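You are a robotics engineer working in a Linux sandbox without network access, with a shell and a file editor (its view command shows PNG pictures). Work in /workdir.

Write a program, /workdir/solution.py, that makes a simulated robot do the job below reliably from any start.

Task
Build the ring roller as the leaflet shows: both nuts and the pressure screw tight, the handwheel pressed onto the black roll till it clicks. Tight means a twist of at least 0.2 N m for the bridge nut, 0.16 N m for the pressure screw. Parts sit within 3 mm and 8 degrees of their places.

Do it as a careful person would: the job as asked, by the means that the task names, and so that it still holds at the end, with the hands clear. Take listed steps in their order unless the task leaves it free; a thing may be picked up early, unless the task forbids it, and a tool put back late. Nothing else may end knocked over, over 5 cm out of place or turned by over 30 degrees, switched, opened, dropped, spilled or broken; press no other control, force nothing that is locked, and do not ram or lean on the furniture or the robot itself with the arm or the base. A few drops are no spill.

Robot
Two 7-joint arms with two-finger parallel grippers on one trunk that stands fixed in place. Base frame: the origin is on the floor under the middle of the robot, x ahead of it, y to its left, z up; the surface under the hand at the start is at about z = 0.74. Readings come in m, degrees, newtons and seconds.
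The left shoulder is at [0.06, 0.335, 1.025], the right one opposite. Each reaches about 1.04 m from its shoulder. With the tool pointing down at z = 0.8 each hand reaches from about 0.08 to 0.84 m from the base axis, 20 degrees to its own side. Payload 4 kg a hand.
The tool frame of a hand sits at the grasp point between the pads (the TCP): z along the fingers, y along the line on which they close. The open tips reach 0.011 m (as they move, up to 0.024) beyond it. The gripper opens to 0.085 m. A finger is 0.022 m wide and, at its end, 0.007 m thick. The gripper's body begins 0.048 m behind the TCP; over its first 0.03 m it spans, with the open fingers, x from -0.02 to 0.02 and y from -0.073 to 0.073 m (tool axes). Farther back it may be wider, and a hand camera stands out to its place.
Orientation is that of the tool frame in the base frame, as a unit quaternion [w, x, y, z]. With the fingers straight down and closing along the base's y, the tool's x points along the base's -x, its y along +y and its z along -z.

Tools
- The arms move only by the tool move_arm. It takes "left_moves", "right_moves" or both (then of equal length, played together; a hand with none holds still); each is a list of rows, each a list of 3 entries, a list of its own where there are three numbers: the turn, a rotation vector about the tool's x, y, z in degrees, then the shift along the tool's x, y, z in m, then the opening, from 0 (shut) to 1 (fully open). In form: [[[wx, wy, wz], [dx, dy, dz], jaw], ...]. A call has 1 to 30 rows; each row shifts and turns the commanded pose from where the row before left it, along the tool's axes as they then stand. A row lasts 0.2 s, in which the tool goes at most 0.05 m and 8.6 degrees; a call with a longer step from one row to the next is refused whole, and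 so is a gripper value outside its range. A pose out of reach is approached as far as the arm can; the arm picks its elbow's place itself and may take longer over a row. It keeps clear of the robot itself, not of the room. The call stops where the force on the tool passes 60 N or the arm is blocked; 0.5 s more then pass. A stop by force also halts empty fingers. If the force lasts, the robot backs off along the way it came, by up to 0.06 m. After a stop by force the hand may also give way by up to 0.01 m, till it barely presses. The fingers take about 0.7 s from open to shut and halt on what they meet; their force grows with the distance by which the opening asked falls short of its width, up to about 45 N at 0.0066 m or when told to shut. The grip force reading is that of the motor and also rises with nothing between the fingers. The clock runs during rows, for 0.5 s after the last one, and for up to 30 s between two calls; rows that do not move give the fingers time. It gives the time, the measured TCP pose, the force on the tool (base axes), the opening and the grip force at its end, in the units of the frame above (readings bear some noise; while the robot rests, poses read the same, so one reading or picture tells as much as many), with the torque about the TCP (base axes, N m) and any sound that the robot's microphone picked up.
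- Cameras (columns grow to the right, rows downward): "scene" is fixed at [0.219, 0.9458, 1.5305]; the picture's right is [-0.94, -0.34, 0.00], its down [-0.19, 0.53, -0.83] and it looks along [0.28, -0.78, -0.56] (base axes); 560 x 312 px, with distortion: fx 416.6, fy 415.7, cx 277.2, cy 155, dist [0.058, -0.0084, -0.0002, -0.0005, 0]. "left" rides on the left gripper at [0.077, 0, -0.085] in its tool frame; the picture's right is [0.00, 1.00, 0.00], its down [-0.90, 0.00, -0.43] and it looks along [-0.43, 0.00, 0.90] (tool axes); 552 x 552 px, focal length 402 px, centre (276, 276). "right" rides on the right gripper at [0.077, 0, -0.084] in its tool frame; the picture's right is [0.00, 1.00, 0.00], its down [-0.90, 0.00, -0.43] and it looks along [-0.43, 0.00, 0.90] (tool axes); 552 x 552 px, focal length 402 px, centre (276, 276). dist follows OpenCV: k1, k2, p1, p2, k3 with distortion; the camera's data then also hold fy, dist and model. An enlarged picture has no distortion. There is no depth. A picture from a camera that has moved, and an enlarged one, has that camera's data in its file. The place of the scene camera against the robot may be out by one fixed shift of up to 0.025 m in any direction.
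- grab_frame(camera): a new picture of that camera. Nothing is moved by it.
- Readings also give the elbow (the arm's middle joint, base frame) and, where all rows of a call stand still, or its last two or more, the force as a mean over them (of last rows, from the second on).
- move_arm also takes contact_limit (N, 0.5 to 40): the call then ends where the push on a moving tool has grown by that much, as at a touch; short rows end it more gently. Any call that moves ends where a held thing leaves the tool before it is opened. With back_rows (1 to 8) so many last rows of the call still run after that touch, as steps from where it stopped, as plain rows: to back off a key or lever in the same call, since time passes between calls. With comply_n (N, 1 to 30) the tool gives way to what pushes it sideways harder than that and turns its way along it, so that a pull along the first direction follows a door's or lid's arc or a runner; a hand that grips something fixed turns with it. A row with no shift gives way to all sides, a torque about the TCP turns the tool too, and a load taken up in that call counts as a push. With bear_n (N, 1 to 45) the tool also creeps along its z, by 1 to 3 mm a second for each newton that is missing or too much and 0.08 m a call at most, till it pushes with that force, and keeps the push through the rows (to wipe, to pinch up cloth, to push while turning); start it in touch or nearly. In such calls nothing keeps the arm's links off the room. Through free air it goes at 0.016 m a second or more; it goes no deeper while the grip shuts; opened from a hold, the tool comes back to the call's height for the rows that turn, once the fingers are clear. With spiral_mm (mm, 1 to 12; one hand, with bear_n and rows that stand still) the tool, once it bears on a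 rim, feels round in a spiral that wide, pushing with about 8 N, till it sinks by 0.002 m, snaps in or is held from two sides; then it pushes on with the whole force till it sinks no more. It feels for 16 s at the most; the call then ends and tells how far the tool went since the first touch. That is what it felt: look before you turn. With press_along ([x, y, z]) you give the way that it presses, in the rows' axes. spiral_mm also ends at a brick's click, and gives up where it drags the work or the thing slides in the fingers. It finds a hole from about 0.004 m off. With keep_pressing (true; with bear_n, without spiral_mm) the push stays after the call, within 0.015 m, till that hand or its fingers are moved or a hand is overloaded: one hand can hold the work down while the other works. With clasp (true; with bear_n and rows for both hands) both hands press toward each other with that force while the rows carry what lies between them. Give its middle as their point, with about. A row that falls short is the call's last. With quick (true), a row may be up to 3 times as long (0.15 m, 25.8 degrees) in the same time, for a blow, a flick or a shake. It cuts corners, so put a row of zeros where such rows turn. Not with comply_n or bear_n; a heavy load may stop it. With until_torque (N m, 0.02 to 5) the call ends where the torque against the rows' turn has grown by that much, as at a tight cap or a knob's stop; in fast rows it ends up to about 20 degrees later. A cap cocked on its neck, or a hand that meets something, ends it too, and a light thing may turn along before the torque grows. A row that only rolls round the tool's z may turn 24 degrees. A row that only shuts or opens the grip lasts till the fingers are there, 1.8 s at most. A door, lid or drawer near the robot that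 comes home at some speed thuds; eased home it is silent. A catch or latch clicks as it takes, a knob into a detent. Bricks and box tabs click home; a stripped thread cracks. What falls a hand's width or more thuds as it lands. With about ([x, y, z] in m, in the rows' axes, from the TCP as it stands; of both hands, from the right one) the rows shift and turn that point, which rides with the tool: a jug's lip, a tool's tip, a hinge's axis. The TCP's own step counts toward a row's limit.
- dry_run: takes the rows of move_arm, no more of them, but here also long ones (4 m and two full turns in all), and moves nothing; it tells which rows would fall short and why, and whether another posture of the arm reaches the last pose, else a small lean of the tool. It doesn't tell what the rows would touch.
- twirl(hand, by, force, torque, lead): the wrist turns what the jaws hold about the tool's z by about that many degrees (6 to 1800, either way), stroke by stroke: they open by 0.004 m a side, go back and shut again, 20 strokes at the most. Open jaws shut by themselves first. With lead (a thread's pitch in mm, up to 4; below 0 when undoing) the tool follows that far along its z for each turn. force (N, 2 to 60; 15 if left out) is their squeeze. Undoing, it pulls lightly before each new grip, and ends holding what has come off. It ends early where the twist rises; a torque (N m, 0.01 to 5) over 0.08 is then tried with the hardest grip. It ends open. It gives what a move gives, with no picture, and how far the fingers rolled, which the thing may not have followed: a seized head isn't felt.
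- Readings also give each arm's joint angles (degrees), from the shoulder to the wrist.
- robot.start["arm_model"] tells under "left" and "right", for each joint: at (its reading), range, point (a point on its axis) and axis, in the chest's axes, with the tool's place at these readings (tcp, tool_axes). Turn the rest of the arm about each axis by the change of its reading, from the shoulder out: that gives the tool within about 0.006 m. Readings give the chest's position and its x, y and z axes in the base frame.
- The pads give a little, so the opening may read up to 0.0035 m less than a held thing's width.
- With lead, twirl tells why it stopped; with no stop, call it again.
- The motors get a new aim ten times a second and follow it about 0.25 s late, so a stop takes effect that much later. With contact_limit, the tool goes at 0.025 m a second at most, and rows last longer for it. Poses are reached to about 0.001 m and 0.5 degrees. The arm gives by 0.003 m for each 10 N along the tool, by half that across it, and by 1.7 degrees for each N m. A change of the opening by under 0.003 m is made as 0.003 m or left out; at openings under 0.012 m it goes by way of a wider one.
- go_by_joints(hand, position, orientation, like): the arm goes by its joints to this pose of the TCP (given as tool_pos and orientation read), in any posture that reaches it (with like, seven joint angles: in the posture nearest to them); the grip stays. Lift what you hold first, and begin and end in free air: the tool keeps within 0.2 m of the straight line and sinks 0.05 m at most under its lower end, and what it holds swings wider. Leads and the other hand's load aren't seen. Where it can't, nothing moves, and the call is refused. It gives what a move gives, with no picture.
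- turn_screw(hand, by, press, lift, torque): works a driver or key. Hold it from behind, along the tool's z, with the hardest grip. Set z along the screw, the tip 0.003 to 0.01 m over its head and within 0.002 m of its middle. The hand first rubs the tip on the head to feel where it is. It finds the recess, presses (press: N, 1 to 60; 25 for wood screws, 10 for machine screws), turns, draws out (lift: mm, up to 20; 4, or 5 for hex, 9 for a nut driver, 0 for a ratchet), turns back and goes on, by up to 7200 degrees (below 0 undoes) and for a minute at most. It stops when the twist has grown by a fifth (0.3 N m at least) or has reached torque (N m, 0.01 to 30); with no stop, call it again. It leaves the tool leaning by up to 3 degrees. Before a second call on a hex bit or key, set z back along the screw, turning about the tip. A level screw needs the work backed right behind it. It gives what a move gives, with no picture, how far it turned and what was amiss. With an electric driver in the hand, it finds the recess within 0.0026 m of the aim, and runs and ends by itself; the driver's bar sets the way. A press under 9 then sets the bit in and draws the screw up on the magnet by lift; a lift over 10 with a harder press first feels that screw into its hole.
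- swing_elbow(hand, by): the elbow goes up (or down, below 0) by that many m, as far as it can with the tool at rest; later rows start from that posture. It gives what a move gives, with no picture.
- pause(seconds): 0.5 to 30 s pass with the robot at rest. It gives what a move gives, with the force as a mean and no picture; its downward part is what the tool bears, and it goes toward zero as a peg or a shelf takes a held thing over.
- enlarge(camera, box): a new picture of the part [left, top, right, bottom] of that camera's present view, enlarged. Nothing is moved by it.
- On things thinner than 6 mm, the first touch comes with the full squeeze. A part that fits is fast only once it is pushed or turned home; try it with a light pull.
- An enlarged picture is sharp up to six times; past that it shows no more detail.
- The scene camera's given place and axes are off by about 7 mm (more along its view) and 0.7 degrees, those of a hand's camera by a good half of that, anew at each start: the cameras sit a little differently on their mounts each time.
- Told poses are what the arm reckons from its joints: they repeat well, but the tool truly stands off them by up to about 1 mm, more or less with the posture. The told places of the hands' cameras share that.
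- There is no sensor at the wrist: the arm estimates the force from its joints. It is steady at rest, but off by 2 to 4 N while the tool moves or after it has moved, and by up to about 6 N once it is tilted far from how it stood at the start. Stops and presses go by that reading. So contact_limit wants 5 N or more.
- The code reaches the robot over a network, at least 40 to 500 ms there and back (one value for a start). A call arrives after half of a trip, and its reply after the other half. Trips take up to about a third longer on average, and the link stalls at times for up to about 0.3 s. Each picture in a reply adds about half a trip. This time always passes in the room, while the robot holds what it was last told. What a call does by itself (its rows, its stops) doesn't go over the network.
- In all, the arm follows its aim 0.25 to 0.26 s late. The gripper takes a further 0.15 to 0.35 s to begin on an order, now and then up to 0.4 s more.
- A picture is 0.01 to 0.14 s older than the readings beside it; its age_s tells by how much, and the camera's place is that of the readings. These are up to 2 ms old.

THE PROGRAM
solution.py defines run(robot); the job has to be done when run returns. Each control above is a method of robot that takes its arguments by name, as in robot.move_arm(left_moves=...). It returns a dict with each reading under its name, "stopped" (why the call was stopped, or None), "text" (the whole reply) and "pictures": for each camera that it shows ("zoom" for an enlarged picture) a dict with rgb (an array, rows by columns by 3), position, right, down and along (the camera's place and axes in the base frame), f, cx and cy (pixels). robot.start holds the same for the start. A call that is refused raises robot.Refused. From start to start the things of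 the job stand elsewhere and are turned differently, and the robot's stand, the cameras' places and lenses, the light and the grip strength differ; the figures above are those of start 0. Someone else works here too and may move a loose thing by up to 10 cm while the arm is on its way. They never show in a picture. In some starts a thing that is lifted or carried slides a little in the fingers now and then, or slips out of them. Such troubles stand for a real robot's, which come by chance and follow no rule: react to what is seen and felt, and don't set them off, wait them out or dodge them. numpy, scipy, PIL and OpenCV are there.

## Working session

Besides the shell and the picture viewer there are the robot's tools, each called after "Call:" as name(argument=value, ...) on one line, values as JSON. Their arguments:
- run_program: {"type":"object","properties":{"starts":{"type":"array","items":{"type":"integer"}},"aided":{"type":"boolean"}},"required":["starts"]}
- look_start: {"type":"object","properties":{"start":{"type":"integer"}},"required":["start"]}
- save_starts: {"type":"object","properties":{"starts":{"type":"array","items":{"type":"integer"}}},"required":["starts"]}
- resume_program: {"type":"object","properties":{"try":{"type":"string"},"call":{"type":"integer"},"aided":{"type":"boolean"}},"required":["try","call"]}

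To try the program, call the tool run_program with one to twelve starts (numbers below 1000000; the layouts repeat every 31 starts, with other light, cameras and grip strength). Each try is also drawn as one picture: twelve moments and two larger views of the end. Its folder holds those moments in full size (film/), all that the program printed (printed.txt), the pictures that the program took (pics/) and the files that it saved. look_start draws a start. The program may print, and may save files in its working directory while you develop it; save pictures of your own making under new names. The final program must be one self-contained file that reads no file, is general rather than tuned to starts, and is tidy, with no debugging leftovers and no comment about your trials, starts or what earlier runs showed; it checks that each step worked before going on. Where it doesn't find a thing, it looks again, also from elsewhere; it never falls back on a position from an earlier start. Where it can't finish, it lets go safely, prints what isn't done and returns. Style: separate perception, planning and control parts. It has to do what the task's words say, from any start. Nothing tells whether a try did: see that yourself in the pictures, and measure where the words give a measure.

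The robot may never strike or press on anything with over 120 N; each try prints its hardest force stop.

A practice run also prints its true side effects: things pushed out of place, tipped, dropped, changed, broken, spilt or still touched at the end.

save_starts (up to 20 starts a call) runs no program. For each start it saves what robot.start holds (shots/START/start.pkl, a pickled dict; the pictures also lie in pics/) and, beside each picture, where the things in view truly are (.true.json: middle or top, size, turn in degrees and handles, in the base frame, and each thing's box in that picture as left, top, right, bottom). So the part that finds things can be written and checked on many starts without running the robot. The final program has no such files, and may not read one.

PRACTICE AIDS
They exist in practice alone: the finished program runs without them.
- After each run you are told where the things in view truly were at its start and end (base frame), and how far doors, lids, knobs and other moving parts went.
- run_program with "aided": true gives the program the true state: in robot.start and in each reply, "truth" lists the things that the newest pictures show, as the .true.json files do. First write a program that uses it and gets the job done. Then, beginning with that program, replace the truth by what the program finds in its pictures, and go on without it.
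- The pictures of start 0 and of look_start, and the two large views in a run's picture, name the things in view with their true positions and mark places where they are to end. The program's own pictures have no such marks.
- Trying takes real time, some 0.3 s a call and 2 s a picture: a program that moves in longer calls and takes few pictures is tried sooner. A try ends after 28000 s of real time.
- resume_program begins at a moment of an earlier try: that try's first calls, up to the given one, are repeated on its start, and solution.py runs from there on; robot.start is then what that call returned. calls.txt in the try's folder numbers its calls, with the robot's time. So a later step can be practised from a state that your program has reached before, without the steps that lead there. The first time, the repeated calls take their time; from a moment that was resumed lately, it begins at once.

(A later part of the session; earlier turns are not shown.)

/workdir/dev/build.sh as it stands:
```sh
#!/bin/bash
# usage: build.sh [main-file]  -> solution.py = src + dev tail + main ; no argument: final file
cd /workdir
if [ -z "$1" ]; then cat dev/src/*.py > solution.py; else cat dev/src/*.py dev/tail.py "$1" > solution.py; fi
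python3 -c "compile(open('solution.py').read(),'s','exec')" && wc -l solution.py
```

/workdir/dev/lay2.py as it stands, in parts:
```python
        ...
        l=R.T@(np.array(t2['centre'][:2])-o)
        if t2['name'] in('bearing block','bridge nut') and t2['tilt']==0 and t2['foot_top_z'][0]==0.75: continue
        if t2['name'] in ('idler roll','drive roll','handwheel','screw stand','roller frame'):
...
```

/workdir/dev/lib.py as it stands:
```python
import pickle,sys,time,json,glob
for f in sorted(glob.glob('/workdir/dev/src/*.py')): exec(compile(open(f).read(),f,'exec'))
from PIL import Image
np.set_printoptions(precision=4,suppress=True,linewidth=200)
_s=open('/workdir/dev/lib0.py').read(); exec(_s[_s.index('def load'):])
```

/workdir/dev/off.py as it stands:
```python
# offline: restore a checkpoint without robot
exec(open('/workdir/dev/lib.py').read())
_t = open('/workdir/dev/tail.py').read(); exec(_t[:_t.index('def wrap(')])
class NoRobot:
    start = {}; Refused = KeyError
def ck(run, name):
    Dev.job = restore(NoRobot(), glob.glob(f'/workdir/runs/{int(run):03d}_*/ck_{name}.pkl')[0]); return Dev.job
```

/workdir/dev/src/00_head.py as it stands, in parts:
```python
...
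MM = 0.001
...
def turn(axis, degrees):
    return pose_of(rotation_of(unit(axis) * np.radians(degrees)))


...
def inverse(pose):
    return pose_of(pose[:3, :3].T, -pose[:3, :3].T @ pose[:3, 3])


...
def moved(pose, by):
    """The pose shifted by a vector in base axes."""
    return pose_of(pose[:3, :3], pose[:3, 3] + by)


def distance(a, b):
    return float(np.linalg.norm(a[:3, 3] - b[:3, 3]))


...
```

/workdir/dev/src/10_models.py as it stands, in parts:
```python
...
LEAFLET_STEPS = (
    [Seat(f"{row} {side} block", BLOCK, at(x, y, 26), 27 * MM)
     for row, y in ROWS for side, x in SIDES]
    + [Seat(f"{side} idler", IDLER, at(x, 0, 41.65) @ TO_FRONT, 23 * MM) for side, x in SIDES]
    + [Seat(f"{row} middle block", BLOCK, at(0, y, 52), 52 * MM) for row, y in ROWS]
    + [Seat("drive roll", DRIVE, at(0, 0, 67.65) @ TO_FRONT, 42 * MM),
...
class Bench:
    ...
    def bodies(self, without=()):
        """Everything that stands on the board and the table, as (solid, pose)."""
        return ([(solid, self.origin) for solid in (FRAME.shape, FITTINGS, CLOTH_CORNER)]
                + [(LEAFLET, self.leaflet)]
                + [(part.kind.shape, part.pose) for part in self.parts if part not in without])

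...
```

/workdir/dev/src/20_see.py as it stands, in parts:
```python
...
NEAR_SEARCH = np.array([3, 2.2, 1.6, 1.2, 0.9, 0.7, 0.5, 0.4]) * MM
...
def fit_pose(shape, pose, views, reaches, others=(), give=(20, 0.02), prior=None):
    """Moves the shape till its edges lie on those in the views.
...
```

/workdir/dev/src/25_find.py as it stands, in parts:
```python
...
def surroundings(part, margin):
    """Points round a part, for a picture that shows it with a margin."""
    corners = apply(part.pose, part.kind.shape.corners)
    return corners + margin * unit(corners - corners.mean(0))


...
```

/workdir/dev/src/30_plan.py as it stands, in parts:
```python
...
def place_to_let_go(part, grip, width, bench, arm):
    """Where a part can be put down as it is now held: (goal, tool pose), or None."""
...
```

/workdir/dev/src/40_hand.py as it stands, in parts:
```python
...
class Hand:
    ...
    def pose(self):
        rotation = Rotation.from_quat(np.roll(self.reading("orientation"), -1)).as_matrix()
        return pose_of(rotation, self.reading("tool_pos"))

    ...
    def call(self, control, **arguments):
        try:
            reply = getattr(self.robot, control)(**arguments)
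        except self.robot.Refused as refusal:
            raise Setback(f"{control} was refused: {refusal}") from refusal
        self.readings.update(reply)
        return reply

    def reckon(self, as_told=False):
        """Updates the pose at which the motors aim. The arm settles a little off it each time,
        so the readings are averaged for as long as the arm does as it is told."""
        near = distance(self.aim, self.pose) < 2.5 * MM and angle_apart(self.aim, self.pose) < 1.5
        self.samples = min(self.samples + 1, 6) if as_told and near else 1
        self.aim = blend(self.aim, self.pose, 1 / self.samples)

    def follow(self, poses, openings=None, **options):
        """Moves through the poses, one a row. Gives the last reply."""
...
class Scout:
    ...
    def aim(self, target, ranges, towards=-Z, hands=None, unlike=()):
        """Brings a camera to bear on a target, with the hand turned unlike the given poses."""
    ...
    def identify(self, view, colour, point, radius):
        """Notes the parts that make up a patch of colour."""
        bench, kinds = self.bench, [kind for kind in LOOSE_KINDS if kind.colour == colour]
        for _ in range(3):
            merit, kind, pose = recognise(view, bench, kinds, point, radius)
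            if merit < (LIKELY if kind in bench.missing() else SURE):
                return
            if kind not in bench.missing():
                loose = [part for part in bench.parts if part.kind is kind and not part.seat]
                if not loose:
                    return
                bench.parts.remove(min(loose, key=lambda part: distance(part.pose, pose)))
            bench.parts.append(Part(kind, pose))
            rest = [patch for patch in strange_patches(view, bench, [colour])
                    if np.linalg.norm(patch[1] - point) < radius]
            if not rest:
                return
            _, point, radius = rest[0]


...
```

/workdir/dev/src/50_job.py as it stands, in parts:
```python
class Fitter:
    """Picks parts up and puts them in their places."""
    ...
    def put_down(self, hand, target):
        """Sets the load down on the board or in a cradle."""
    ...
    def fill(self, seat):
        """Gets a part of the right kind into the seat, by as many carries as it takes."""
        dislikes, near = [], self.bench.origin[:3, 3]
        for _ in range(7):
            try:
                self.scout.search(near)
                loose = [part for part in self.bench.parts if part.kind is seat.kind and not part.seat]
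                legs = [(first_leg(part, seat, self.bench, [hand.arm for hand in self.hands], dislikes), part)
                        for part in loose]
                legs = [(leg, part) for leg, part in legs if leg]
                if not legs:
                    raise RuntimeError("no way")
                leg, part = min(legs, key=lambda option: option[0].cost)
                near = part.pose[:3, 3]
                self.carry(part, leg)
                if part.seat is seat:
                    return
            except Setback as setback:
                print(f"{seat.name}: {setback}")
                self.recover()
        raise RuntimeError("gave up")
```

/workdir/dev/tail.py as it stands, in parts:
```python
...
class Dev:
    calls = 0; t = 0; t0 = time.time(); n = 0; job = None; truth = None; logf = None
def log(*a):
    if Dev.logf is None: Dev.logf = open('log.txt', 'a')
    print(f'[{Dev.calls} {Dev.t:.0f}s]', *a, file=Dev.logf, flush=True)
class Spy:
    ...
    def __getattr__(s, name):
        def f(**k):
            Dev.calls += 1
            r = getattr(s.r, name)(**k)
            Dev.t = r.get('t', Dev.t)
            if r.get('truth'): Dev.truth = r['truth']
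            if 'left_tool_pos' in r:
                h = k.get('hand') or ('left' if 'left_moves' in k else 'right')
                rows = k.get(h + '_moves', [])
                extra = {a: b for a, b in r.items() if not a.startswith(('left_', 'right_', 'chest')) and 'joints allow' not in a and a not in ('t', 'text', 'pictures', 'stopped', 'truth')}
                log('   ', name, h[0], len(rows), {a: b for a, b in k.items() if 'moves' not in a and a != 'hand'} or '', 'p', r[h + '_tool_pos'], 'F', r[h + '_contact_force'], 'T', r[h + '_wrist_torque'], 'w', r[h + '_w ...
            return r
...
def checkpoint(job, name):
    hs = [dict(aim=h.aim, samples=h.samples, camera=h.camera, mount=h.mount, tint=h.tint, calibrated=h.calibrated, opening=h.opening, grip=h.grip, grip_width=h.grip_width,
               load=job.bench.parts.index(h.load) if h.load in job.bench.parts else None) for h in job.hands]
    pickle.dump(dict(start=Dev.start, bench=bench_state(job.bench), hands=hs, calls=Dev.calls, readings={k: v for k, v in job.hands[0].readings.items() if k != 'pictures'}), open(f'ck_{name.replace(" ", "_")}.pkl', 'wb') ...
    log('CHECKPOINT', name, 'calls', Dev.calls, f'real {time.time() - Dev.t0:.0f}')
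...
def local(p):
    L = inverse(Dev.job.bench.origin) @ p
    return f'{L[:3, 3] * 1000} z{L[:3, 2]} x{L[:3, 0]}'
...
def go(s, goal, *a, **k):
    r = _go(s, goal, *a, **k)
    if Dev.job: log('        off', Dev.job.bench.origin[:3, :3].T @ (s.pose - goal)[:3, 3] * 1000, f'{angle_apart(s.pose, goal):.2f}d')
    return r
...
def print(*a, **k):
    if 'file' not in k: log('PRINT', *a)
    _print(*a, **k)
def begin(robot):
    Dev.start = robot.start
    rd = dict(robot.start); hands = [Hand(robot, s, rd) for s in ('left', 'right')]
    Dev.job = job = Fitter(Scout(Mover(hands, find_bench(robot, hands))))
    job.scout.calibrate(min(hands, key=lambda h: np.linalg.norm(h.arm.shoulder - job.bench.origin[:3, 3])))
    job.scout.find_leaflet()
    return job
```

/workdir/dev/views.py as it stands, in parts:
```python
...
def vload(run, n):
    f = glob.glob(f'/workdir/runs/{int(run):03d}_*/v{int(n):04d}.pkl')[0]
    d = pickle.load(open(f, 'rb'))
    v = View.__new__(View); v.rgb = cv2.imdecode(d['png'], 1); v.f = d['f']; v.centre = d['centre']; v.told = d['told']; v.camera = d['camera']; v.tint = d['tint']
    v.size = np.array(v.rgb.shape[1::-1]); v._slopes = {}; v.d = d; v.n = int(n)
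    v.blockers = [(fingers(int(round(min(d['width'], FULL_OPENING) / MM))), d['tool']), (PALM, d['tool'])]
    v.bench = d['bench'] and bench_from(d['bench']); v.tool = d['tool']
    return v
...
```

Call:
run_program(starts=[6,8,9,14], aided=true)

```text
start 6: the program ran to its end; ended at 116 s after 71 calls; force stops 0; side effects: none; picture: runs/014_start6/film.png
truly, at the start (base frame, m): bearing block middle [0.663, -0.016, 0.76], turned -1.0 degrees; bearing block middle [0.764, 0.002, 0.76], turned -11.0 degrees; bearing block middle [0.765, 0.07, 0.76], turned -90.0 degrees; bearing block middle [0.704, 0.12, 0.76], turned -7.0 degrees; bearing block middle [0.764, 0.132, 0.76], turned -90.0 degrees; bearing block middle [0.803, 0.131, 0.76], turned 139.0 degrees; idler roll middle [0.741, -0.352, 0.774], turned -90.0 degrees; idler roll middle [0.741, -0.432, 0.774], turned -90.0 degrees; drive roll middle [0.733, -0.512, 0.774], turned -90.0 degrees; pressure yoke middle [0.488, -0.046, 0.76], turned -106.0 degrees; bridge plate middle [0.627, 0.12, 0.758], turned 70.0 degrees; bridge nut middle [0.709, 0.227, 0.761], turned -34.0 degrees; bridge nut middle [0.563, 0.324, 0.751], turned 143.0 degrees; pressure screw middle [0.577, -0.405, 0.762], turned -170.0 degrees; handwheel middle [0.594, -0.528, 0.779], turned -90.0 degrees; screw stand middle [0.586, -0.352, 0.763], turned -90.0 degrees
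truly, at the end (base frame, m): bearing block middle [0.663, -0.016, 0.76], turned -1.0 degrees; bearing block middle [0.764, 0.002, 0.76], turned -11.0 degrees; bearing block middle [0.765, 0.07, 0.76], turned -90.0 degrees; bearing block middle [0.704, 0.12, 0.76], turned -7.0 degrees; bearing block middle [0.764, 0.132, 0.76], turned -90.0 degrees; bearing block middle [0.803, 0.131, 0.76], turned 139.0 degrees; idler roll middle [0.741, -0.352, 0.774], turned -90.0 degrees; pressure yoke middle [0.488, -0.046, 0.76], turned -106.0 degrees; bridge plate middle [0.627, 0.12, 0.758], turned 70.0 degrees; bridge nut middle [0.709, 0.227, 0.761], turned -34.0 degrees; bridge nut middle [0.563, 0.324, 0.751], turned 143.0 degrees; pressure screw middle [0.577, -0.405, 0.762], turned -170.0 degrees; handwheel middle [0.594, -0.528, 0.779], turned -90.0 degrees; green work t-shirt middle [0.837, 0.411, 0.784], its own corners (two of the hem, then the upper outer ends) [[0.93, 0.419, 0.743], [0.827, 0.393, 0.742], [0.917, 0.54, 0.752], [0.906, 0.352, 0.741]], the middle of its top edge [0.726, 0.442, 0.745], 12% lying open; screw stand middle [0.586, -0.352, 0.763], turned -90.0 degrees
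missing [] t 115.4 real 161

start 8: the program ran to its end; ended at 72 s after 43 calls; force stops 0; side effects: none; picture: runs/014_start8/film.png
truly, at the start (base frame, m): bearing block middle [0.421, 0.057, 0.76], turned -81.0 degrees; bearing block middle [0.418, -0.033, 0.76], turned 50.0 degrees; bearing block middle [0.363, 0.223, 0.76], turned 153.0 degrees; bearing block middle [0.475, 0.16, 0.76], turned -89.0 degrees; bearing block middle [0.57, 0.144, 0.76], turned 1.0 degrees; bearing block middle [0.408, 0.15, 0.76], turned -159.0 degrees; idler roll middle [0.597, -0.316, 0.774], turned -88.0 degrees; idler roll middle [0.6, -0.396, 0.774], turned -88.0 degrees; drive roll middle [0.595, -0.476, 0.774], turned -88.0 degrees; pressure yoke middle [0.629, -0.124, 0.764], turned 163.0 degrees; bridge plate middle [0.324, 0.139, 0.756], turned 177.0 degrees; bridge nut middle [0.55, 0.232, 0.761], turned 152.0 degrees; bridge nut middle [0.414, 0.277, 0.761], turned -176.0 degrees; pressure screw middle [0.406, -0.501, 0.766], turned 0.0 degrees; handwheel middle [0.457, -0.497, 0.779], turned -88.0 degrees; roller frame middle [0.528, -0.123, 0.813], turned -88.0 degrees
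truly, at the end (base frame, m): bearing block middle [0.421, 0.057, 0.76], turned -81.0 degrees; bearing block middle [0.418, -0.033, 0.76], turned 50.0 degrees; bearing block middle [0.363, 0.223, 0.76], turned 153.0 degrees; bearing block middle [0.475, 0.16, 0.76], turned -89.0 degrees; bearing block middle [0.57, 0.144, 0.76], turned 1.0 degrees; bearing block middle [0.408, 0.15, 0.76], turned -159.0 degrees; idler roll middle [0.597, -0.316, 0.774], turned -88.0 degrees; idler roll middle [0.6, -0.396, 0.774], turned -88.0 degrees; drive roll middle [0.595, -0.476, 0.774], turned -88.0 degrees; pressure yoke middle [0.629, -0.124, 0.764], turned 163.0 degrees; bridge plate middle [0.324, 0.139, 0.756], turned 177.0 degrees; bridge nut middle [0.55, 0.232, 0.761], turned 152.0 degrees; bridge nut middle [0.414, 0.277, 0.761], turned -176.0 degrees; pressure screw middle [0.406, -0.501, 0.766], turned 0.0 degrees; handwheel middle [0.457, -0.497, 0.779], turned -88.0 degrees; screw stand middle [0.442, -0.322, 0.763], turned -88.0 degrees
missing [] t 69.2 real 111

start 9: the program ran to its end; ended at 81 s after 48 calls; force stops 0; side effects: none; picture: runs/014_start9/film.png
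truly, at the start (base frame, m): bearing block middle [0.486, -0.129, 0.756], turned 1.0 degrees; bearing block middle [0.547, -0.143, 0.76], turned 32.0 degrees; bearing block middle [0.795, 0.118, 0.76], turned 88.0 degrees; bearing block middle [0.513, 0.166, 0.76], turned 94.0 degrees; bearing block middle [0.747, 0.082, 0.76], turned -127.0 degrees; bearing block middle [0.676, 0.086, 0.76], turned 164.0 degrees; idler roll middle [0.744, -0.379, 0.774], turned -89.0 degrees; idler roll middle [0.746, -0.458, 0.774], turned -89.0 degrees; drive roll middle [0.738, -0.539, 0.774], turned -89.0 degrees; pressure yoke middle [0.469, 0.005, 0.755], turned 16.0 degrees; bridge plate middle [0.592, 0.077, 0.758], turned -89.0 degrees; bridge nut middle [0.693, 0.151, 0.761], turned -13.0 degrees; bridge nut middle [0.761, 0.187, 0.761], turned -94.0 degrees; pressure screw middle [0.646, -0.599, 0.762], turned 160.0 degrees; handwheel middle [0.599, -0.556, 0.779], turned -89.0 degrees; roller frame middle [0.681, -0.184, 0.813], turned -89.0 degrees
truly, at the end (base frame, m): bearing block middle [0.486, -0.129, 0.756], turned 1.0 degrees; bearing block middle [0.547, -0.143, 0.76], turned 32.0 degrees; bearing block middle [0.795, 0.118, 0.76], turned 88.0 degrees; bearing block middle [0.513, 0.166, 0.76], turned 94.0 degrees; bearing block middle [0.747, 0.082, 0.76], turned -127.0 degrees; bearing block middle [0.676, 0.086, 0.76], turned 164.0 degrees; idler roll middle [0.744, -0.379, 0.774], turned -89.0 degrees; idler roll middle [0.746, -0.458, 0.774], turned -89.0 degrees; drive roll middle [0.738, -0.539, 0.774], turned -89.0 degrees; pressure yoke middle [0.469, 0.005, 0.755], turned 16.0 degrees; bridge plate middle [0.592, 0.077, 0.758], turned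 -89.0 degrees; bridge nut middle [0.693, 0.151, 0.761], turned -13.0 degrees; bridge nut middle [0.761, 0.187, 0.761], turned -94.0 degrees; pressure screw middle [0.646, -0.599, 0.762], turned 160.0 degrees; handwheel middle [0.599, -0.556, 0.779], turned -89.0 degrees; roller frame middle [0.681, -0.184, 0.813], turned -89.0 degrees
missing [] t 80.3 real 119

start 14: the program ran to its end; ended at 85 s after 47 calls; force stops 0; side effects: none; picture: runs/014_start14/film.png
truly, at the start (base frame, m): bearing block middle [0.462, 0.334, 0.76], turned -176.0 degrees; bearing block middle [0.561, 0.245, 0.76], turned 165.0 degrees; bearing block middle [0.532, 0.63, 0.76], turned -74.0 degrees; bearing block middle [0.474, 0.568, 0.76], turned 36.0 degrees; bearing block middle [0.44, 0.612, 0.76], turned -135.0 degrees; bearing block middle [0.397, 0.523, 0.76], turned 91.0 degrees; idler roll middle [0.771, 0.25, 0.774], turned -49.0 degrees; idler roll middle [0.824, 0.19, 0.774], turned -49.0 degrees; drive roll middle [0.87, 0.124, 0.774], turned -49.0 degrees; pressure yoke middle [0.673, 0.446, 0.764], turned -125.0 degrees; bridge plate middle [0.299, 0.486, 0.758], turned 102.0 degrees; bridge nut middle [0.222, 0.587, 0.761], turned 50.0 degrees; bridge nut middle [0.364, 0.635, 0.761], turned -6.0 degrees; pressure screw middle [0.944, 0.295, 0.752], turned -151.0 degrees; handwheel middle [0.776, 0.021, 0.779], turned -49.0 degrees; roller frame middle [0.596, 0.357, 0.813], turned -49.0 degrees
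truly, at the end (base frame, m): bearing block middle [0.462, 0.334, 0.76], turned -176.0 degrees; bearing block middle [0.561, 0.245, 0.76], turned 165.0 degrees; bearing block middle [0.532, 0.63, 0.76], turned -74.0 degrees; bearing block middle [0.474, 0.568, 0.76], turned 36.0 degrees; bearing block middle [0.44, 0.612, 0.76], turned -135.0 degrees; bearing block middle [0.397, 0.523, 0.76], turned 91.0 degrees; idler roll middle [0.771, 0.25, 0.774], turned -49.0 degrees; idler roll middle [0.824, 0.19, 0.774], turned -49.0 degrees; drive roll middle [0.87, 0.124, 0.774], turned -49.0 degrees; pressure yoke middle [0.673, 0.446, 0.764], turned -125.0 degrees; bridge plate middle [0.299, 0.486, 0.758], turned 102.0 degrees; bridge nut middle [0.222, 0.587, 0.761], turned 50.0 degrees; bridge nut middle [0.364, 0.635, 0.761], turned -6.0 degrees; pressure screw middle [0.944, 0.295, 0.752], turned -151.0 degrees; handwheel middle [0.776, 0.021, 0.779], turned -49.0 degrees; roller frame middle [0.596, 0.357, 0.813], turned -49.0 degrees
missing [] t 84.6 real 128
```

```bash
cd /workdir; ls -d runs/*; for r in 14 15 16 17; do ls -la --time-style=full-iso runs/0$r*/v0003.pkl runs/0$r*/log.txt; done
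```

```text
runs/003_start0
runs/004_start0
runs/005_start0
runs/006_start0
runs/007_start0
runs/008_start0
runs/009_start0
runs/010_start0
runs/011_start0
runs/012_start0
runs/013_start0
runs/014_start14
runs/014_start6
runs/014_start8
runs/014_start9
-rw-r--r-- 1 agent agent   5280 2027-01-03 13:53:10.662528465 +0000 runs/014_start14/log.txt
-rw-r--r-- 1 agent agent 535814 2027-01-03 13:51:16.450689084 +0000 runs/014_start14/v0003.pkl
-rw-r--r-- 1 agent agent   7681 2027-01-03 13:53:44.064566146 +0000 runs/014_start6/log.txt
-rw-r--r-- 1 agent agent   5285 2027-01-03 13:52:52.747774901 +0000 runs/014_start8/log.txt
-rw-r--r-- 1 agent agent   5319 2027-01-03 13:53:01.003279865 +0000 runs/014_start9/log.txtls: cannot access 'runs/015*/v0003.pkl': No such file or directory
ls: cannot access 'runs/015*/log.txt': No such file or directory
ls: cannot access 'runs/016*/v0003.pkl': No such file or directory
ls: cannot access 'runs/016*/log.txt': No such file or directory
ls: cannot access 'runs/017*/v0003.pkl': No such file or directory
ls: cannot access 'runs/017*/log.txt': No such file or directory
```

```bash
cd /workdir
cat > dev/lg.sh <<'EOF'
#!/bin/bash
# short log of a run: lg.sh run start [width]
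grep -v "  move_arm [lr] [0-9]*  p\|   off \|carry done" /workdir/runs/$(printf %03d $1)_start$2/log.txt | cut -c1-${3:-190}
EOF
sed -i "s#f = glob.glob(f'/workdir/runs/{int(run):03d}_\*/v{int(n):04d}.pkl')\[0\]#f = rundir(run) + f'/v{int(n):04d}.pkl'#" dev/views.py
sed -i "s#glob.glob(f'/workdir/runs/{int(run):03d}_\*/ck_{name}.pkl')\[0\]#rundir(run) + f'/ck_{name}.pkl'#" dev/off.py
cat >> dev/lib.py <<'EOF'
def rundir(run):
    a = str(run).split(':'); return glob.glob(f'/workdir/runs/{int(a[0]):03d}_start' + (a[1] if a[1:] else '*'))[0]
EOF
for s in 6 8 9 14; do dev/lg.sh 14 $s | grep -v swing | sed 's/z\[.*| truth//; s/recognise//; s/bearing //g' | awk '{printf "%s;", $0} END {print ""}' | sed 's/\[[0-9]* [0-9]*s\]//g; s/  */ /g' | cut -c1-2600; done
```

```text
 calibrate mount [ 0.04 -0.06 0.37] [ 3.92 -3.38 -0. ] frame [ 679.78 -156.93 750.6 ] z [ 0.06 -0.14 57.3 ] yaw -90.00 (0.5s); find_leaflet v12 0.57 [-38.27 210.76 -10. ] z[-0. 0. 1.] x[1. 0.02 0. ] (0.3s); v15 0.72 screw stand [195.55 -95.27 -0.26] pressure screw d[ 7.51 52.52 1.35] tilt 0/75 (0.3s); v15 0.25 pressure screw [ 256.29 -131.33 0.68] pressure screw d[-1.45 -3.37 -3.34] tilt 75/75 (1.2s); v16 0.49 drive roll [355.93 59.86 23.7 ] drive roll d[-2.36 -0.88 0.31] tilt 90/90 (1.7s); v17 0.44 idler roll [195.4 59.64 24.59] idler roll d[-1.58 -0.33 1.19] tilt 90/90 (1.5s); v18 0.45 idler roll [275.34 59.61 24.51] idler roll d[-1.61 -0.26 1.11] tilt 90/90 (1.6s); v21 0.87 block [-288.24 84.35 0.27] block d[ 0.12 -0.69 0.87] tilt 0/0 (0.4s); v22 0.83 block [-287.41 123.23 0.2 ] block d[ 0. -0.52 0.81] tilt 0/0 (0.3s); v23 0.87 block [-226.32 84.25 0.19] block d[-0.98 -0.6 0.79] tilt 0/0 (0.3s); v24 0.79 block [-276.36 24.11 0.57] block d[-0.12 -0.57 1.17] tilt 0/0 (0.4s); v25 0.78 block [-158.4 83.13 0.46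] block d[-1.1 -0.53 1.06] tilt 0/0 (0.4s); v26 0.81 block [-140.43 -17.87 0.78] block d[-1.1 -0.5 1.38] tilt 0/0 (0.3s); v27 0.73 bridge plate [-276.33 -52.86 0.87] bridge plate d[-0.09 -0.6 1.22] tilt 0/0 (0.2s); v28 0.00 (0.8s); v31 0.66 yoke [-109.13 -191. -4.55] pressure yoke d[-1.35 -1.19 -0.12] tilt 9/9 (0.3s); v32 0.73 bridge nut [-383.21 28.82 -0.05] bridge nut d[-0.41 -0.71 0.55] tilt 0/0 (0.5s); v33 0.00 drive roll [-525.63 -153.97 31.65] bridge nut d[-37.72 41.62 39.69] tilt 20/180 (2.0s); v34 0.00 (0.8s); v35 0.06 pressure screw [-466.19 -113.97 53.3 ] bridge nut d[ 1.07 -3.82 26.63] tilt 157/180 (1.0s); v38 0.04 pressure screw [-393.97 23.65 54.47] bridge nut d[-4.94 8. 15.65] tilt 176/0 (0.9s); v39 0.29 screw stand [-224.05 220.83 -9.4 ] block d[ 95.92 -63.32 -5.92] tilt 8/0 (1.6s); v42 0.59 pressure screw [ 255.2 -129.25 -0.24] pressure screw d[ 0.64 -2.32 -4.26] tilt 75/75 (1.3s); v45 0.86 handwheel [ 370.74 -101.55 28.71] handwheel d[-0.77 0.3 0.32] tilt 90/90 (0.1s); calibrate mount [ 0.26 0.17 -0.16] [-0.66 0.3 -3.57] frame [ 679.8 -156.2 749.55] z [ 0.14 -0.07 57.3 ] yaw -89.78 (0.5s); v66 0.60 bridge nut [-385.55 29.03 0.19] bridge nut d[-0.2 1.62 0.79] tilt 0/0 (1.9s); v71 0.70 bridge nut [-481.4 -116.43 9.67] bridge nut d[ 0.34 0.47 -1.73] tilt 180/180 (0.5s); CHECKPOINT survey calls 71 real 161; PRINT missing [] t 115.4 real 161;
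 calibrate mount [-0.27 0.25 -0.04] [ 3.62 4.83 -9.8 ] frame [ 526.69 -122.7 751.11] z [ 0.2 -0.1 57.3] yaw -87.47 (0.4s); find_leaflet v13 0.51 [ 3.8 211.03 -10. ] z[-0. -0. 1.] x[ 0.99 -0.14 0. ] (0.3s); v16 0.73 yoke [ 5.06 101.31 -0.26] pressure yoke d[-0.87 0.71 0.85] tilt 0/0 (0.3s); v17 0.67 block [ -95.3 -105.2 1.42] block d[-0.61 0.86 2.54] tilt 0/0 (0.6s); v18 0.73 screw stand [195.14 -94.46 1.07] idler roll d[-156.06 -5.82 -8.81] tilt 0/90 (0.3s); v19 0.45 idler roll [195.18 60.37 26.17] idler roll d[-1.38 0.97 3.28] tilt 90/90 (2.1s); v20 0.19 screw stand [ 18. 176.28 19.71] pressure yoke d[ 85.64 -12.7 12.55] tilt 64/0 (1.2s); v23 0.72 block [-352.64 -149.23 1.55] block d[-0.96 0. 2.66] tilt 0/0 (0.4s); v24 0.74 bridge nut [-354.98 38.8 -2.05] bridge nut d[-0.22 1.64 -0.93] tilt 0/0 (0.5s); v25 0.78 block [-277.44 -107.13 1.57] block d[-0.58 -0.26 2.68] tilt 0/0 (0.3s); v26 0.83 block [-264.22 53.8 1.61] block d[-1.22 -0.37 2.73] tilt 0/0 (0.2s); v27 0.71 block [-184.36 -98.3 1.02] block d[-0.65 0.14 2.14] tilt 0/0 (0.4s); v28 0.76 block [-284.26 -40.13 2.14] block d[-0.94 -0.49 3.25] tilt 0/0 (0.5s); v29 0.81 bridge plate [-270.46 -189.94 0.89] bridge plate d[-0.97 0.03 3.51] tilt 15/15 (1.4s); v30 0.37 screw stand [-179.67 225.62 31.49] block d[180.95 -81.82 12.5 ] tilt 141/0 (1.7s); v33 0.68 bridge nut [-404.82 -96.84 1.12] bridge nut d[-1.93 0.45 2.23] tilt 0/0 (0.2s); v34 0.01 pressure screw [-549.14 -200.94 -8.54] bridge nut d[-104.55 134.23 8.38] tilt 20/0 (1.5s); v35 0.00 (1.1s); v38 0.80 handwheel [ 370.42 -101.35 25.53] handwheel d[-0.22 0.42 -2.35] tilt 90/90 (0.1s); v39 0.51 pressure screw [ 371.8 -109.71 12.05] pressure screw d[-0.91 1.17 -0.77] tilt 86/86 (1.1s); v42 0.58 drive roll [354.74 60.38 24.99] drive roll d[-1.32 1.18 2.11] tilt 90/90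 (1.8s); v43 0.49 idler roll [274.68 60.53 25.6 ] idler roll d[-0.71 1.56 2.71] tilt 90/90 (1.7s); CHECKPOINT survey calls 43 real 111; PRINT missing [] t 69.2 real 111;
 calibrate mount [-0.08 0.19 0.02] [ 4.21 -2.03 1.94] frame [ 680.49 -184.28 751.04] z [ 0.11 -0.06 57.3 ] yaw -89.15 (0.4s); find_leaflet v13 0.84 [ 49.5 160.11 -9.99] z[-0. 0. 1.] x[1. 0.01 0. ] (0.3s); v16 0.76 block [ -43.03 -134.09 0.68] block d[-1.22 -0.26 1.72] tilt 0/0 (0.3s); v17 0.86 screw stand [195.59 -95.26 0.37] idler roll d[-155.84 -2.27 -9.58] tilt 0/90 (0.2s); v18 0.45 drive roll [356.08 59.82 24.45] drive roll d[-1.39 -0.6 1.49] tilt 90/90 (1.7s); v19 0.41 idler roll [195.29 59.51 25.38] idler roll d[-1.1 0.33 2.43] tilt 90/90 (1.9s); v20 0.42 idler roll [275.17 59.46 25.42] idler roll d[-1.95 -0.54 2.47] tilt 90/90 (1.7s); v23 0.80 block [-352.8 -163.38 0.79] block d[-1.12 0.05 1.83] tilt 0/0 (0.3s); v24 0.72 bridge nut [-336.5 17.7 -4.1] bridge nut d[ 0.18 1.45 -3.06] tilt 0/0 (0.4s); v25 0.87 block [-299.53 118.96 0.54] block d[-0.02 -1.01 1.58] tilt 0/0 (0.3s); v26 0.82 block [-264.5 69.75 1.04] block d[-0.7 -0.77 2.08] tilt 0/0 (0.5s); v27 0.77 block [-269.46 -1.28 1.52] block d[-0.79 -0.87 2.56] tilt 0/0 (0.3s); v28 0.82 bridge plate [-261.49 -85.14 1.55] bridge plate d[-0.53 -1.09 2.34] tilt 0/0 (0.2s); v29 0.00 (1.0s); v32 0.62 yoke [-190.5 -196.48 3.74] pressure yoke d[-1.78 -2.46 -0.22] tilt 90/90 (0.3s); v33 0.69 bridge nut [-369. 86.92 -1.38] bridge nut d[ 0.91 -1.03 -0.34] tilt 0/0 (0.5s); v38 0.43 pressure screw [407.81 -66.45 2.69] pressure screw d[-0.02 -3.47 -0.89] tilt 75/75 (1.5s); v41 0.83 handwheel [ 370.82 -102.48 29.26] handwheel d[-0.46 -0.41 1.3 ] tilt 90/90 (0.1s); v48 0.62 block [ -57.48 -191.55 13.63] block d[ 2.11 -0.66 -1.32] tilt 180/31 (0.5s); CHECKPOINT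 survey calls 48 real 119; PRINT missing [] t 80.3 real 119;
 calibrate mount [ 0.01 -0.18 -0.22] [-3.9 -0.02 8.66] frame [596.21 356.46 750.77] z [ 0.09 0.04 57.3 ] yaw -48.75 (0.6s); find_leaflet v16 0.93 [-40.22 212.89 -10. ] z[-0. 0. 1.] x[ 0.99 -0.17 0. ] (0.3s); v19 0.73 yoke [-16.25 116.61 -1.4 ] pressure yoke d[ 0.17 -0.44 -0.62] tilt 0/0 (0.3s); v20 0.78 block [ 60.77 -101.14 1.17] block d[-0.77 -0.91 1.94] tilt 0/0 (0.3s); v21 0.85 block [ -71.18 -116.24 1.17] block d[-0.12 -0.67 1.95] tilt 0/0 (0.5s); v22 0.68 bridge nut [-365.69 9.32 -2.17] bridge nut d[-1.91 2.54 -1.39] tilt 0/0 (0.4s); v23 0.62 block [-256.29 -40.26 0.86] block d[-0.05 -0.4 1.63] tilt 0/0 (0.5s); v24 0.81 bridge plate [-293.13 -138.32 1.23] bridge plate d[-0.07 -0.36 1.76] tilt 0/0 (0.3s); v25 0.00 (1.0s); v28 0.73 handwheel [ 370.81 -102.73 29.98] handwheel d[-1.16 -1.27 1.75] tilt 90/90 (0.3s); v29 0.81 screw stand [194.92 -94.79 1.09] screw stand d[-0.54 -0.58 1.86] tilt 0/0 (0.2s); v30 0.47 idler roll [275.41 60.12 25.38] idler roll d[-1. -0.96 2.16] tilt 90/90 (1.8s); v31 0.46 idler roll [195.5 60.18 25. ] idler roll d[-0.64 -0.84 1.77] tilt 90/90 (1.8s); v32 0.42 pressure screw [259.15 201.29 -7.46] pressure screw d[ 1.94 -0.53 -1.31] tilt 75/75 (1.3s); v35 0.49 drive roll [355.03 60.24 24.54] drive roll d[-1.18 -0.68 1.32] tilt 90/90 (1.8s); v40 0.82 block [-239.63 46.35 0.65] block d[-0.94 -0.81 1.43] tilt 0/0 (0.3s); v41 0.86 block [-295.77 50.38 0.94] block d[-0.93 0.05 1.72] tilt 0/0 (0.3s); v42 0.78 block [-247.86 131.41 0.93] block d[-0.42 -0.54 1.71] tilt 0/0 (0.4s); v47 0.68 bridge nut [-425.31 -128.33 -3.79] bridge nut d[-2.7 4.61 -3.02] tilt 0/0 (0.4s); CHECKPOINT survey calls 47 real 128; PRINT missing [] t 84.6 real 128;
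```

```bash
cd /workdir && cat > dev/main_x.py <<'EOF'
def height(self, hand, part, host, target):
    view = hand.view(surroundings(part, 0.03))
    best = max((fit_pose(part.kind.shape, moved(part.pose, dz * MM * Z), [view], NEAR_SEARCH, self.bench.bodies([part]), give=(1, (MM, MM, 3 * MM))) for dz in (-4, -2, 0, 2)), key=lambda r: r[1])
    part.pose = best[0]
    T = [t for t in (Dev.truth['things'] if isinstance(Dev.truth, dict) else Dev.truth) if np.linalg.norm(part.pose[:2, 3] - t['centre'][:2]) < .01 and t['name'] == part.kind.name]
    log('HEIGHT', f'{best[1]:.2f}', local(part.pose), [(t['centre'], t['yaw'], t['tilt'], t['foot_top_z']) for t in T])
def screw_home(self, hand, seat, target):
    part = hand.load; part.pose = hand.pose @ hand.grip
    log('thread at', local(part.pose), 'tool', local(hand.pose)); height(self, hand, part, None, target)
    if VAR % 2:
        hand.follow([hand.aim @ turn(Z, 8 * k) for k in range(1, 12)], bear_n=6); height(self, hand, part, None, target)
    else:
        hand.go(moved(hand.aim, -1.5 * MM * Z))
    for k in range(9):
        r = hand.call('twirl', hand=hand.side, by=360 if k < 2 else 720, force=20, torque=0.32, lead=1.25 + (VAR // 2) * .75)
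        hand.reckon(); hand.opening = hand.width
        log('TWIRL', r['text'][:60], '...', [l for l in r['text'].split('\n') if not l.startswith(('left_', 'right_', 'chest', 't:', 'truth')) and 'allow' not in l][:6])
        height(self, hand, part, None, target)
        if 'twist' in r['text'].split('truth')[0] and 'torque' not in 'x' and part.pose[2, 3] < target[2, 3] + .003: break
        tool = moved(hand.aim, Z * ((part.pose @ inverse(hand.grip))[2, 3] - hand.aim[2, 3]))
        if distance(tool, hand.aim) > 1.5 * MM: hand.go(tool)
    hand.grip = inverse(hand.pose) @ part.pose; hand.grip_width = min(hand.grip_width, hand.width)
def press_home(self, hand, seat, target):
    part = hand.load; way = self.bench.origin[:3, :3] @ seat.way
    tool = target @ inverse(hand.grip)
    for lim in (12, 20, 30, 40):
        r = hand.go(moved(tool, way * 8 * MM), step=.002, contact_limit=lim)
        log('PRESS', lim, local(hand.pose @ hand.grip), r.get('sound'), [l for l in r['text'].split('\n') if not l.startswith(('left_', 'right_', 'chest', 't:', 'truth')) and 'allow' not in l][:4])
        hand.view(surroundings(part, 0.05))
        if 'click' in r['text']: break
Fitter.screw_home = screw_home; Fitter.press_home = press_home
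def recover(self):
    for hand in self.hands:
        if hand.load:
            if hand.width < hand.grip_width - 6 * MM:
                self.bench.parts.remove(hand.load); hand.load = None; continue
            r = place_to_let_go(hand.load, hand.grip, hand.grip_width, self.bench, hand.arm)
            self.put_down(hand, r[1] @ hand.grip)
Fitter.recover = recover
def run(robot):
    global VAR
    VAR = {519: 0}.get(int(robot.start['left_tool_pos'][0] * 1000), int(os.getcwd().split('start')[-1]) % 4)
    robot = Spy(robot)
    try:
        job = begin(robot)
        for k, seat in enumerate(LEAFLET_STEPS):
            if k in (0, 1, 2, 3, 4, 5): continue
            try:
                job.fill(seat); checkpoint(job, f'{k}')
            except RuntimeError as e:
                print(seat.name, e)
    except Exception:
        print(traceback.format_exc()[-500:])
EOF
sed -i 's/for _ in range(7):/for _ in range(5):/' dev/src/50_job.py
sed -i 's/    _print(\*a, \*\*k)$/    if "file" in k or Dev.loud: _print(*a, **k)/; s/logf = None$/logf = None; loud = False/' dev/tail.py; grep -n "loud" dev/tail.py
dev/build.sh dev/main_x.py
```

```text
9:    calls = 0; t = 0; t0 = time.time(); n = 0; job = None; truth = None; logf = None; loud = False
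89:    if "file" in k or Dev.loud: _print(*a, **k)
1978 solution.py
```

Call:
run_program(starts=[2,5,19], aided=true)

```text
start 2: the program ran to its end; ended at 4152 s after 2127 calls; force stops 0; side effects: none; picture: runs/015_start2/film.png
truly, at the start (base frame, m): bearing block middle [0.69, -0.101, 0.76], turned 41.0 degrees; bearing block middle [0.449, -0.103, 0.76], turned -12.0 degrees; bearing block middle [0.663, 0.177, 0.76], turned -126.0 degrees; bearing block middle [0.364, 0.269, 0.76], turned 125.0 degrees; bearing block middle [0.559, 0.169, 0.76], turned 134.0 degrees; bearing block middle [0.539, 0.216, 0.76], turned 122.0 degrees; idler roll middle [0.645, -0.249, 0.774], turned -84.0 degrees; idler roll middle [0.653, -0.328, 0.774], turned -84.0 degrees; drive roll middle [0.652, -0.409, 0.774], turned -84.0 degrees; pressure yoke middle [0.444, 0.08, 0.764], turned -16.0 degrees; bridge plate middle [0.431, 0.175, 0.758], turned -90.0 degrees; bridge nut middle [0.568, 0.34, 0.761], turned 114.0 degrees; bridge nut middle [0.47, 0.321, 0.761], turned 109.0 degrees; pressure screw middle [0.728, -0.298, 0.758], turned -77.0 degrees; handwheel middle [0.515, -0.438, 0.779], turned -84.0 degrees; screw stand middle [0.491, -0.264, 0.763], turned -84.0 degrees
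truly, at the end (base frame, m): bearing block middle [0.69, -0.101, 0.76], turned 41.0 degrees; bearing block middle [0.431, -0.048, 0.76], turned -174.0 degrees; bearing block middle [0.511, -0.068, 0.816], turned 113.0 degrees; bearing block middle [0.559, 0.169, 0.76], turned 134.0 degrees; bearing block middle [0.539, 0.215, 0.76], turned 122.0 degrees; idler roll middle [0.645, -0.249, 0.774], turned -84.0 degrees; idler roll middle [0.653, -0.329, 0.774], turned -84.0 degrees; drive roll middle [0.533, -0.06, 0.818], turned -70.0 degrees; pressure yoke middle [0.426, 0.042, 0.764], turned 96.0 degrees; bridge plate middle [0.432, 0.174, 0.758], turned -91.0 degrees; bridge nut middle [0.521, -0.086, 0.877], turned 2.0 degrees; bridge nut middle [0.561, -0.026, 0.875], turned -155.0 degrees; pressure screw middle [0.726, -0.299, 0.758], turned -122.0 degrees; handwheel middle [0.515, -0.438, 0.779], turned -84.0 degrees; screw stand middle [0.49, -0.264, 0.763], turned -84.0 degrees; roller frame middle [0.539, -0.057, 0.816], turned -67.0 degrees

start 5: the program ran to its end; ended at 43 s after 31 calls; force stops 0; side effects: none; picture: runs/015_start5/film.png
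truly, at the start (base frame, m): bearing block middle [0.65, -0.086, 0.76], turned 13.0 degrees; bearing block middle [0.445, -0.117, 0.76], turned -169.0 degrees; bearing block middle [0.43, 0.177, 0.76], turned -41.0 degrees; bearing block middle [0.542, 0.146, 0.76], turned -85.0 degrees; bearing block middle [0.481, 0.139, 0.76], turned 73.0 degrees; bearing block middle [0.337, 0.185, 0.76], turned -80.0 degrees; idler roll middle [0.608, -0.272, 0.774], turned -85.0 degrees; idler roll middle [0.615, -0.352, 0.774], turned -85.0 degrees; drive roll middle [0.612, -0.433, 0.774], turned -85.0 degrees; pressure yoke middle [0.344, 0.058, 0.76], turned 134.0 degrees; bridge plate middle [0.343, 0.323, 0.758], turned -82.0 degrees; bridge nut middle [0.609, 0.302, 0.761], turned 5.0 degrees; bridge nut middle [0.429, 0.315, 0.761], turned -8.0 degrees; pressure screw middle [0.501, -0.298, 0.762], turned 11.0 degrees; handwheel middle [0.475, -0.459, 0.779], turned -85.0 degrees; roller frame middle [0.532, -0.082, 0.813], turned -85.0 degrees
truly, at the end (base frame, m): bearing block middle [0.65, -0.086, 0.76], turned 13.0 degrees; bearing block middle [0.445, -0.117, 0.76], turned -169.0 degrees; bearing block middle [0.43, 0.177, 0.76], turned -41.0 degrees; bearing block middle [0.542, 0.146, 0.76], turned -85.0 degrees; bearing block middle [0.481, 0.139, 0.76], turned 73.0 degrees; bearing block middle [0.337, 0.185, 0.76], turned -80.0 degrees; pressure yoke middle [0.344, 0.058, 0.76], turned 134.0 degrees; bridge plate middle [0.343, 0.323, 0.758], turned -82.0 degrees; bridge nut middle [0.609, 0.302, 0.761], turned 5.0 degrees; bridge nut middle [0.429, 0.315, 0.761], turned -8.0 degrees; pressure screw middle [0.501, -0.298, 0.762], turned 11.0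 degrees; handwheel middle [0.475, -0.459, 0.779], turned -85.0 degrees; green work t-shirt middle [0.643, 0.496, 0.784], its own corners (two of the hem, then the upper outer ends) [[0.736, 0.512, 0.743], [0.635, 0.477, 0.742], [0.713, 0.631, 0.752], [0.717, 0.442, 0.741]], the middle of its top edge [0.531, 0.519, 0.745], 12% lying open; roller frame middle [0.532, -0.082, 0.813], turned -85.0 degrees; roller kitting board middle [0.507, -0.085, 0.758], turned -85.0 degrees

start 19: the program ran to its end; ended at 1086 s after 425 calls; force stops 0; side effects: none; picture: runs/015_start19/film.png
truly, at the start (base frame, m): bearing block middle [0.557, 0.015, 0.76], turned 176.0 degrees; bearing block middle [0.463, 0.151, 0.76], turned 149.0 degrees; bearing block middle [0.328, 0.431, 0.76], turned -20.0 degrees; bearing block middle [0.615, 0.253, 0.76], turned -67.0 degrees; bearing block middle [0.572, 0.281, 0.76], turned -95.0 degrees; bearing block middle [0.544, 0.225, 0.76], turned 59.0 degrees; idler roll middle [0.507, -0.199, 0.774], turned -95.0 degrees; idler roll middle [0.501, -0.279, 0.774], turned -95.0 degrees; drive roll middle [0.485, -0.358, 0.774], turned -95.0 degrees; pressure yoke middle [0.312, 0.087, 0.764], turned -81.0 degrees; bridge plate middle [0.329, 0.282, 0.758], turned 118.0 degrees; bridge nut middle [0.387, 0.361, 0.761], turned 106.0 degrees; bridge nut middle [0.525, 0.353, 0.761], turned -24.0 degrees; pressure screw middle [0.54, -0.13, 0.762], turned 93.0 degrees; handwheel middle [0.346, -0.362, 0.779], turned -95.0 degrees; roller frame middle [0.464, 0.0, 0.813], turned -95.0 degrees
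truly, at the end (base frame, m): bearing block middle [0.557, 0.015, 0.76], turned 176.0 degrees; bearing block middle [0.434, 0.003, 0.812], turned -95.0 degrees; bearing block middle [0.328, 0.431, 0.76], turned -20.0 degrees; bearing block middle [0.615, 0.253, 0.76], turned -67.0 degrees; bearing block middle [0.572, 0.281, 0.76], turned -95.0 degrees; idler roll middle [0.507, -0.2, 0.774], turned -95.0 degrees; idler roll middle [0.501, -0.279, 0.774], turned -95.0 degrees; drive roll middle [0.455, 0.0, 0.817], turned -94.0 degrees; pressure yoke middle [0.463, 0.001, 0.836], turned -95.0 degrees; bridge plate middle [0.324, 0.296, 0.758], turned 113.0 degrees; bridge nut middle [0.432, -0.017, 0.873], turned -96.0 degrees; bridge nut middle [0.495, 0.018, 0.873], turned 175.0 degrees; pressure screw middle [0.353, -0.187, 0.785], turned -71.0 degrees; handwheel middle [0.346, -0.362, 0.779], turned -95.0 degrees; screw stand middle [0.353, -0.187, 0.763], turned -95.0 degrees; green work t-shirt middle [0.668, 0.553, 0.784], its own corners (two of the hem, then the upper outer ends) [[0.762, 0.553, 0.743], [0.656, 0.536, 0.742], [0.759, 0.675, 0.752], [0.732, 0.488, 0.741]], the middle of its top edge [0.561, 0.594, 0.745], 12% lying open
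```

```bash
cd /workdir; for s in 2 5 19; do echo == $s; grep "PRINT\|CHECK" runs/015_start$s/log.txt | cut -c1-150; done; sed -n '/CHECKPOINT 10/,/CHECKPOINT 11/p' runs/015_start2/log.txt | cut -c1-420 | head -50
```

```text
== 2
[53 83s] PRINT back middle block: the left camera did not get a good look at the frame
[84 145s] PRINT back middle block: the frame can't be made out
[91 156s] PRINT back middle block: the bearing block lies differently
[98 169s] PRINT back middle block: the frame can't be made out
[110 189s] PRINT back middle block: the frame can't be made out
[115 198s] PRINT back middle block gave up
[128 229s] CHECKPOINT 7 calls 128 real 336
[139 252s] PRINT drive roll: the drive roll does not sit right
[143 264s] PRINT drive roll: the drive roll is no longer there
[236 427s] PRINT drive roll no way
[334 604s] PRINT yoke: the yoke slipped out of the fingers
[421 748s] PRINT yoke: the frame can't be made out
[532 936s] PRINT yoke: the yoke lies differently
[621 1086s] PRINT yoke: the yoke slipped out of the fingers
[709 1244s] PRINT yoke: the frame can't be made out
[714 1251s] PRINT yoke gave up
[806 1416s] PRINT bridge plate: the fingers did not shut on the bridge plate as planned
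[895 1580s] PRINT bridge plate: the fingers did not shut on the bridge plate as planned
[1005 1790s] PRINT bridge plate: the fingers did not shut on the bridge plate as planned
[1120 2008s] PRINT bridge plate: the fingers did not shut on the bridge plate as planned
[1221 2189s] PRINT bridge plate: the fingers did not shut on the bridge plate as planned
[1221 2189s] PRINT bridge plate gave up
[1322 2354s] PRINT back nut: the bridge nut is no longer there
[1447 2747s] PRINT back nut: the bridge nut does not sit right
[1537 2924s] PRINT back nut: the bridge nut is no longer there
[1628 3080s] PRINT back nut: the bridge nut is no longer there
[1731 3250s] PRINT back nut: the bridge nut is no longer there
[1731 3250s] PRINT back nut gave up
[1821 3408s] PRINT front nut: the bridge nut is no longer there
[1906 3570s] PRINT front nut: the bridge nut lies differently
[2026 3976s] PRINT front nut: the bridge nut does not sit right
[2126 4150s] PRINT front nut: the left arm fell short: stopped in row 5 (left hand): the arm was blocked; the commanded pose is now the measured one
[2127 4152s] PRINT  if not self._reach(hand, [goal], opening):
== 5
[31 42s] PRINT  f'v{v.n} {r[0]:.2f} ' + (f'{r[1].name} {local(r[2])} {vs_truth(r[1], r[2])}' if r[1] else ''))
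== 19
[76 128s] PRINT back middle block: the bearing block does not sit right
[87 147s] CHECKPOINT 6 calls 87 real 210
[99 174s] CHECKPOINT 7 calls 99 real 261
[110 193s] CHECKPOINT 8 calls 110 real 296
[121 210s] CHECKPOINT 9 calls 121 real 326
[126 220s] PRINT bridge plate: the fingers did not shut on the bridge plate as planned
[131 229s] PRINT bridge plate: the fingers did not shut on the bridge plate as planned
[136 238s] PRINT bridge plate: the fingers did not shut on the bridge plate as planned
[141 247s] PRINT bridge plate: the fingers did not shut on the bridge plate as planned
[146 256s] PRINT bridge plate: the fingers did not shut on the bridge plate as planned
[146 256s] PRINT bridge plate gave up
[149 268s] PRINT back nut: the bridge nut is no longer there
[175 489s] CHECKPOINT 11 calls 175 real 1032
[197 706s] CHECKPOINT 12 calls 197 real 1589
[211 738s] PRINT pressure screw: the pressure screw is no longer there
[249 798s] PRINT pressure screw: the pressure screw is no longer there
[297 876s] PRINT pressure screw: the pressure screw is no longer there
[340 950s] PRINT pressure screw: the pressure screw is no longer there
[340 950s] PRINT pressure screw gave up
[420 1077s] PRINT handwheel: the left arm has no clear way
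[422 1080s] PRINT handwheel: the left arm has no clear way
[423 1082s] PRINT handwheel: the left arm has no clear way
[424 1084s] PRINT handwheel: the left arm has no clear way
[425 1086s] PRINT handwheel: the left arm has no clear way
[425 1086s] PRINT handwheel gave up
```

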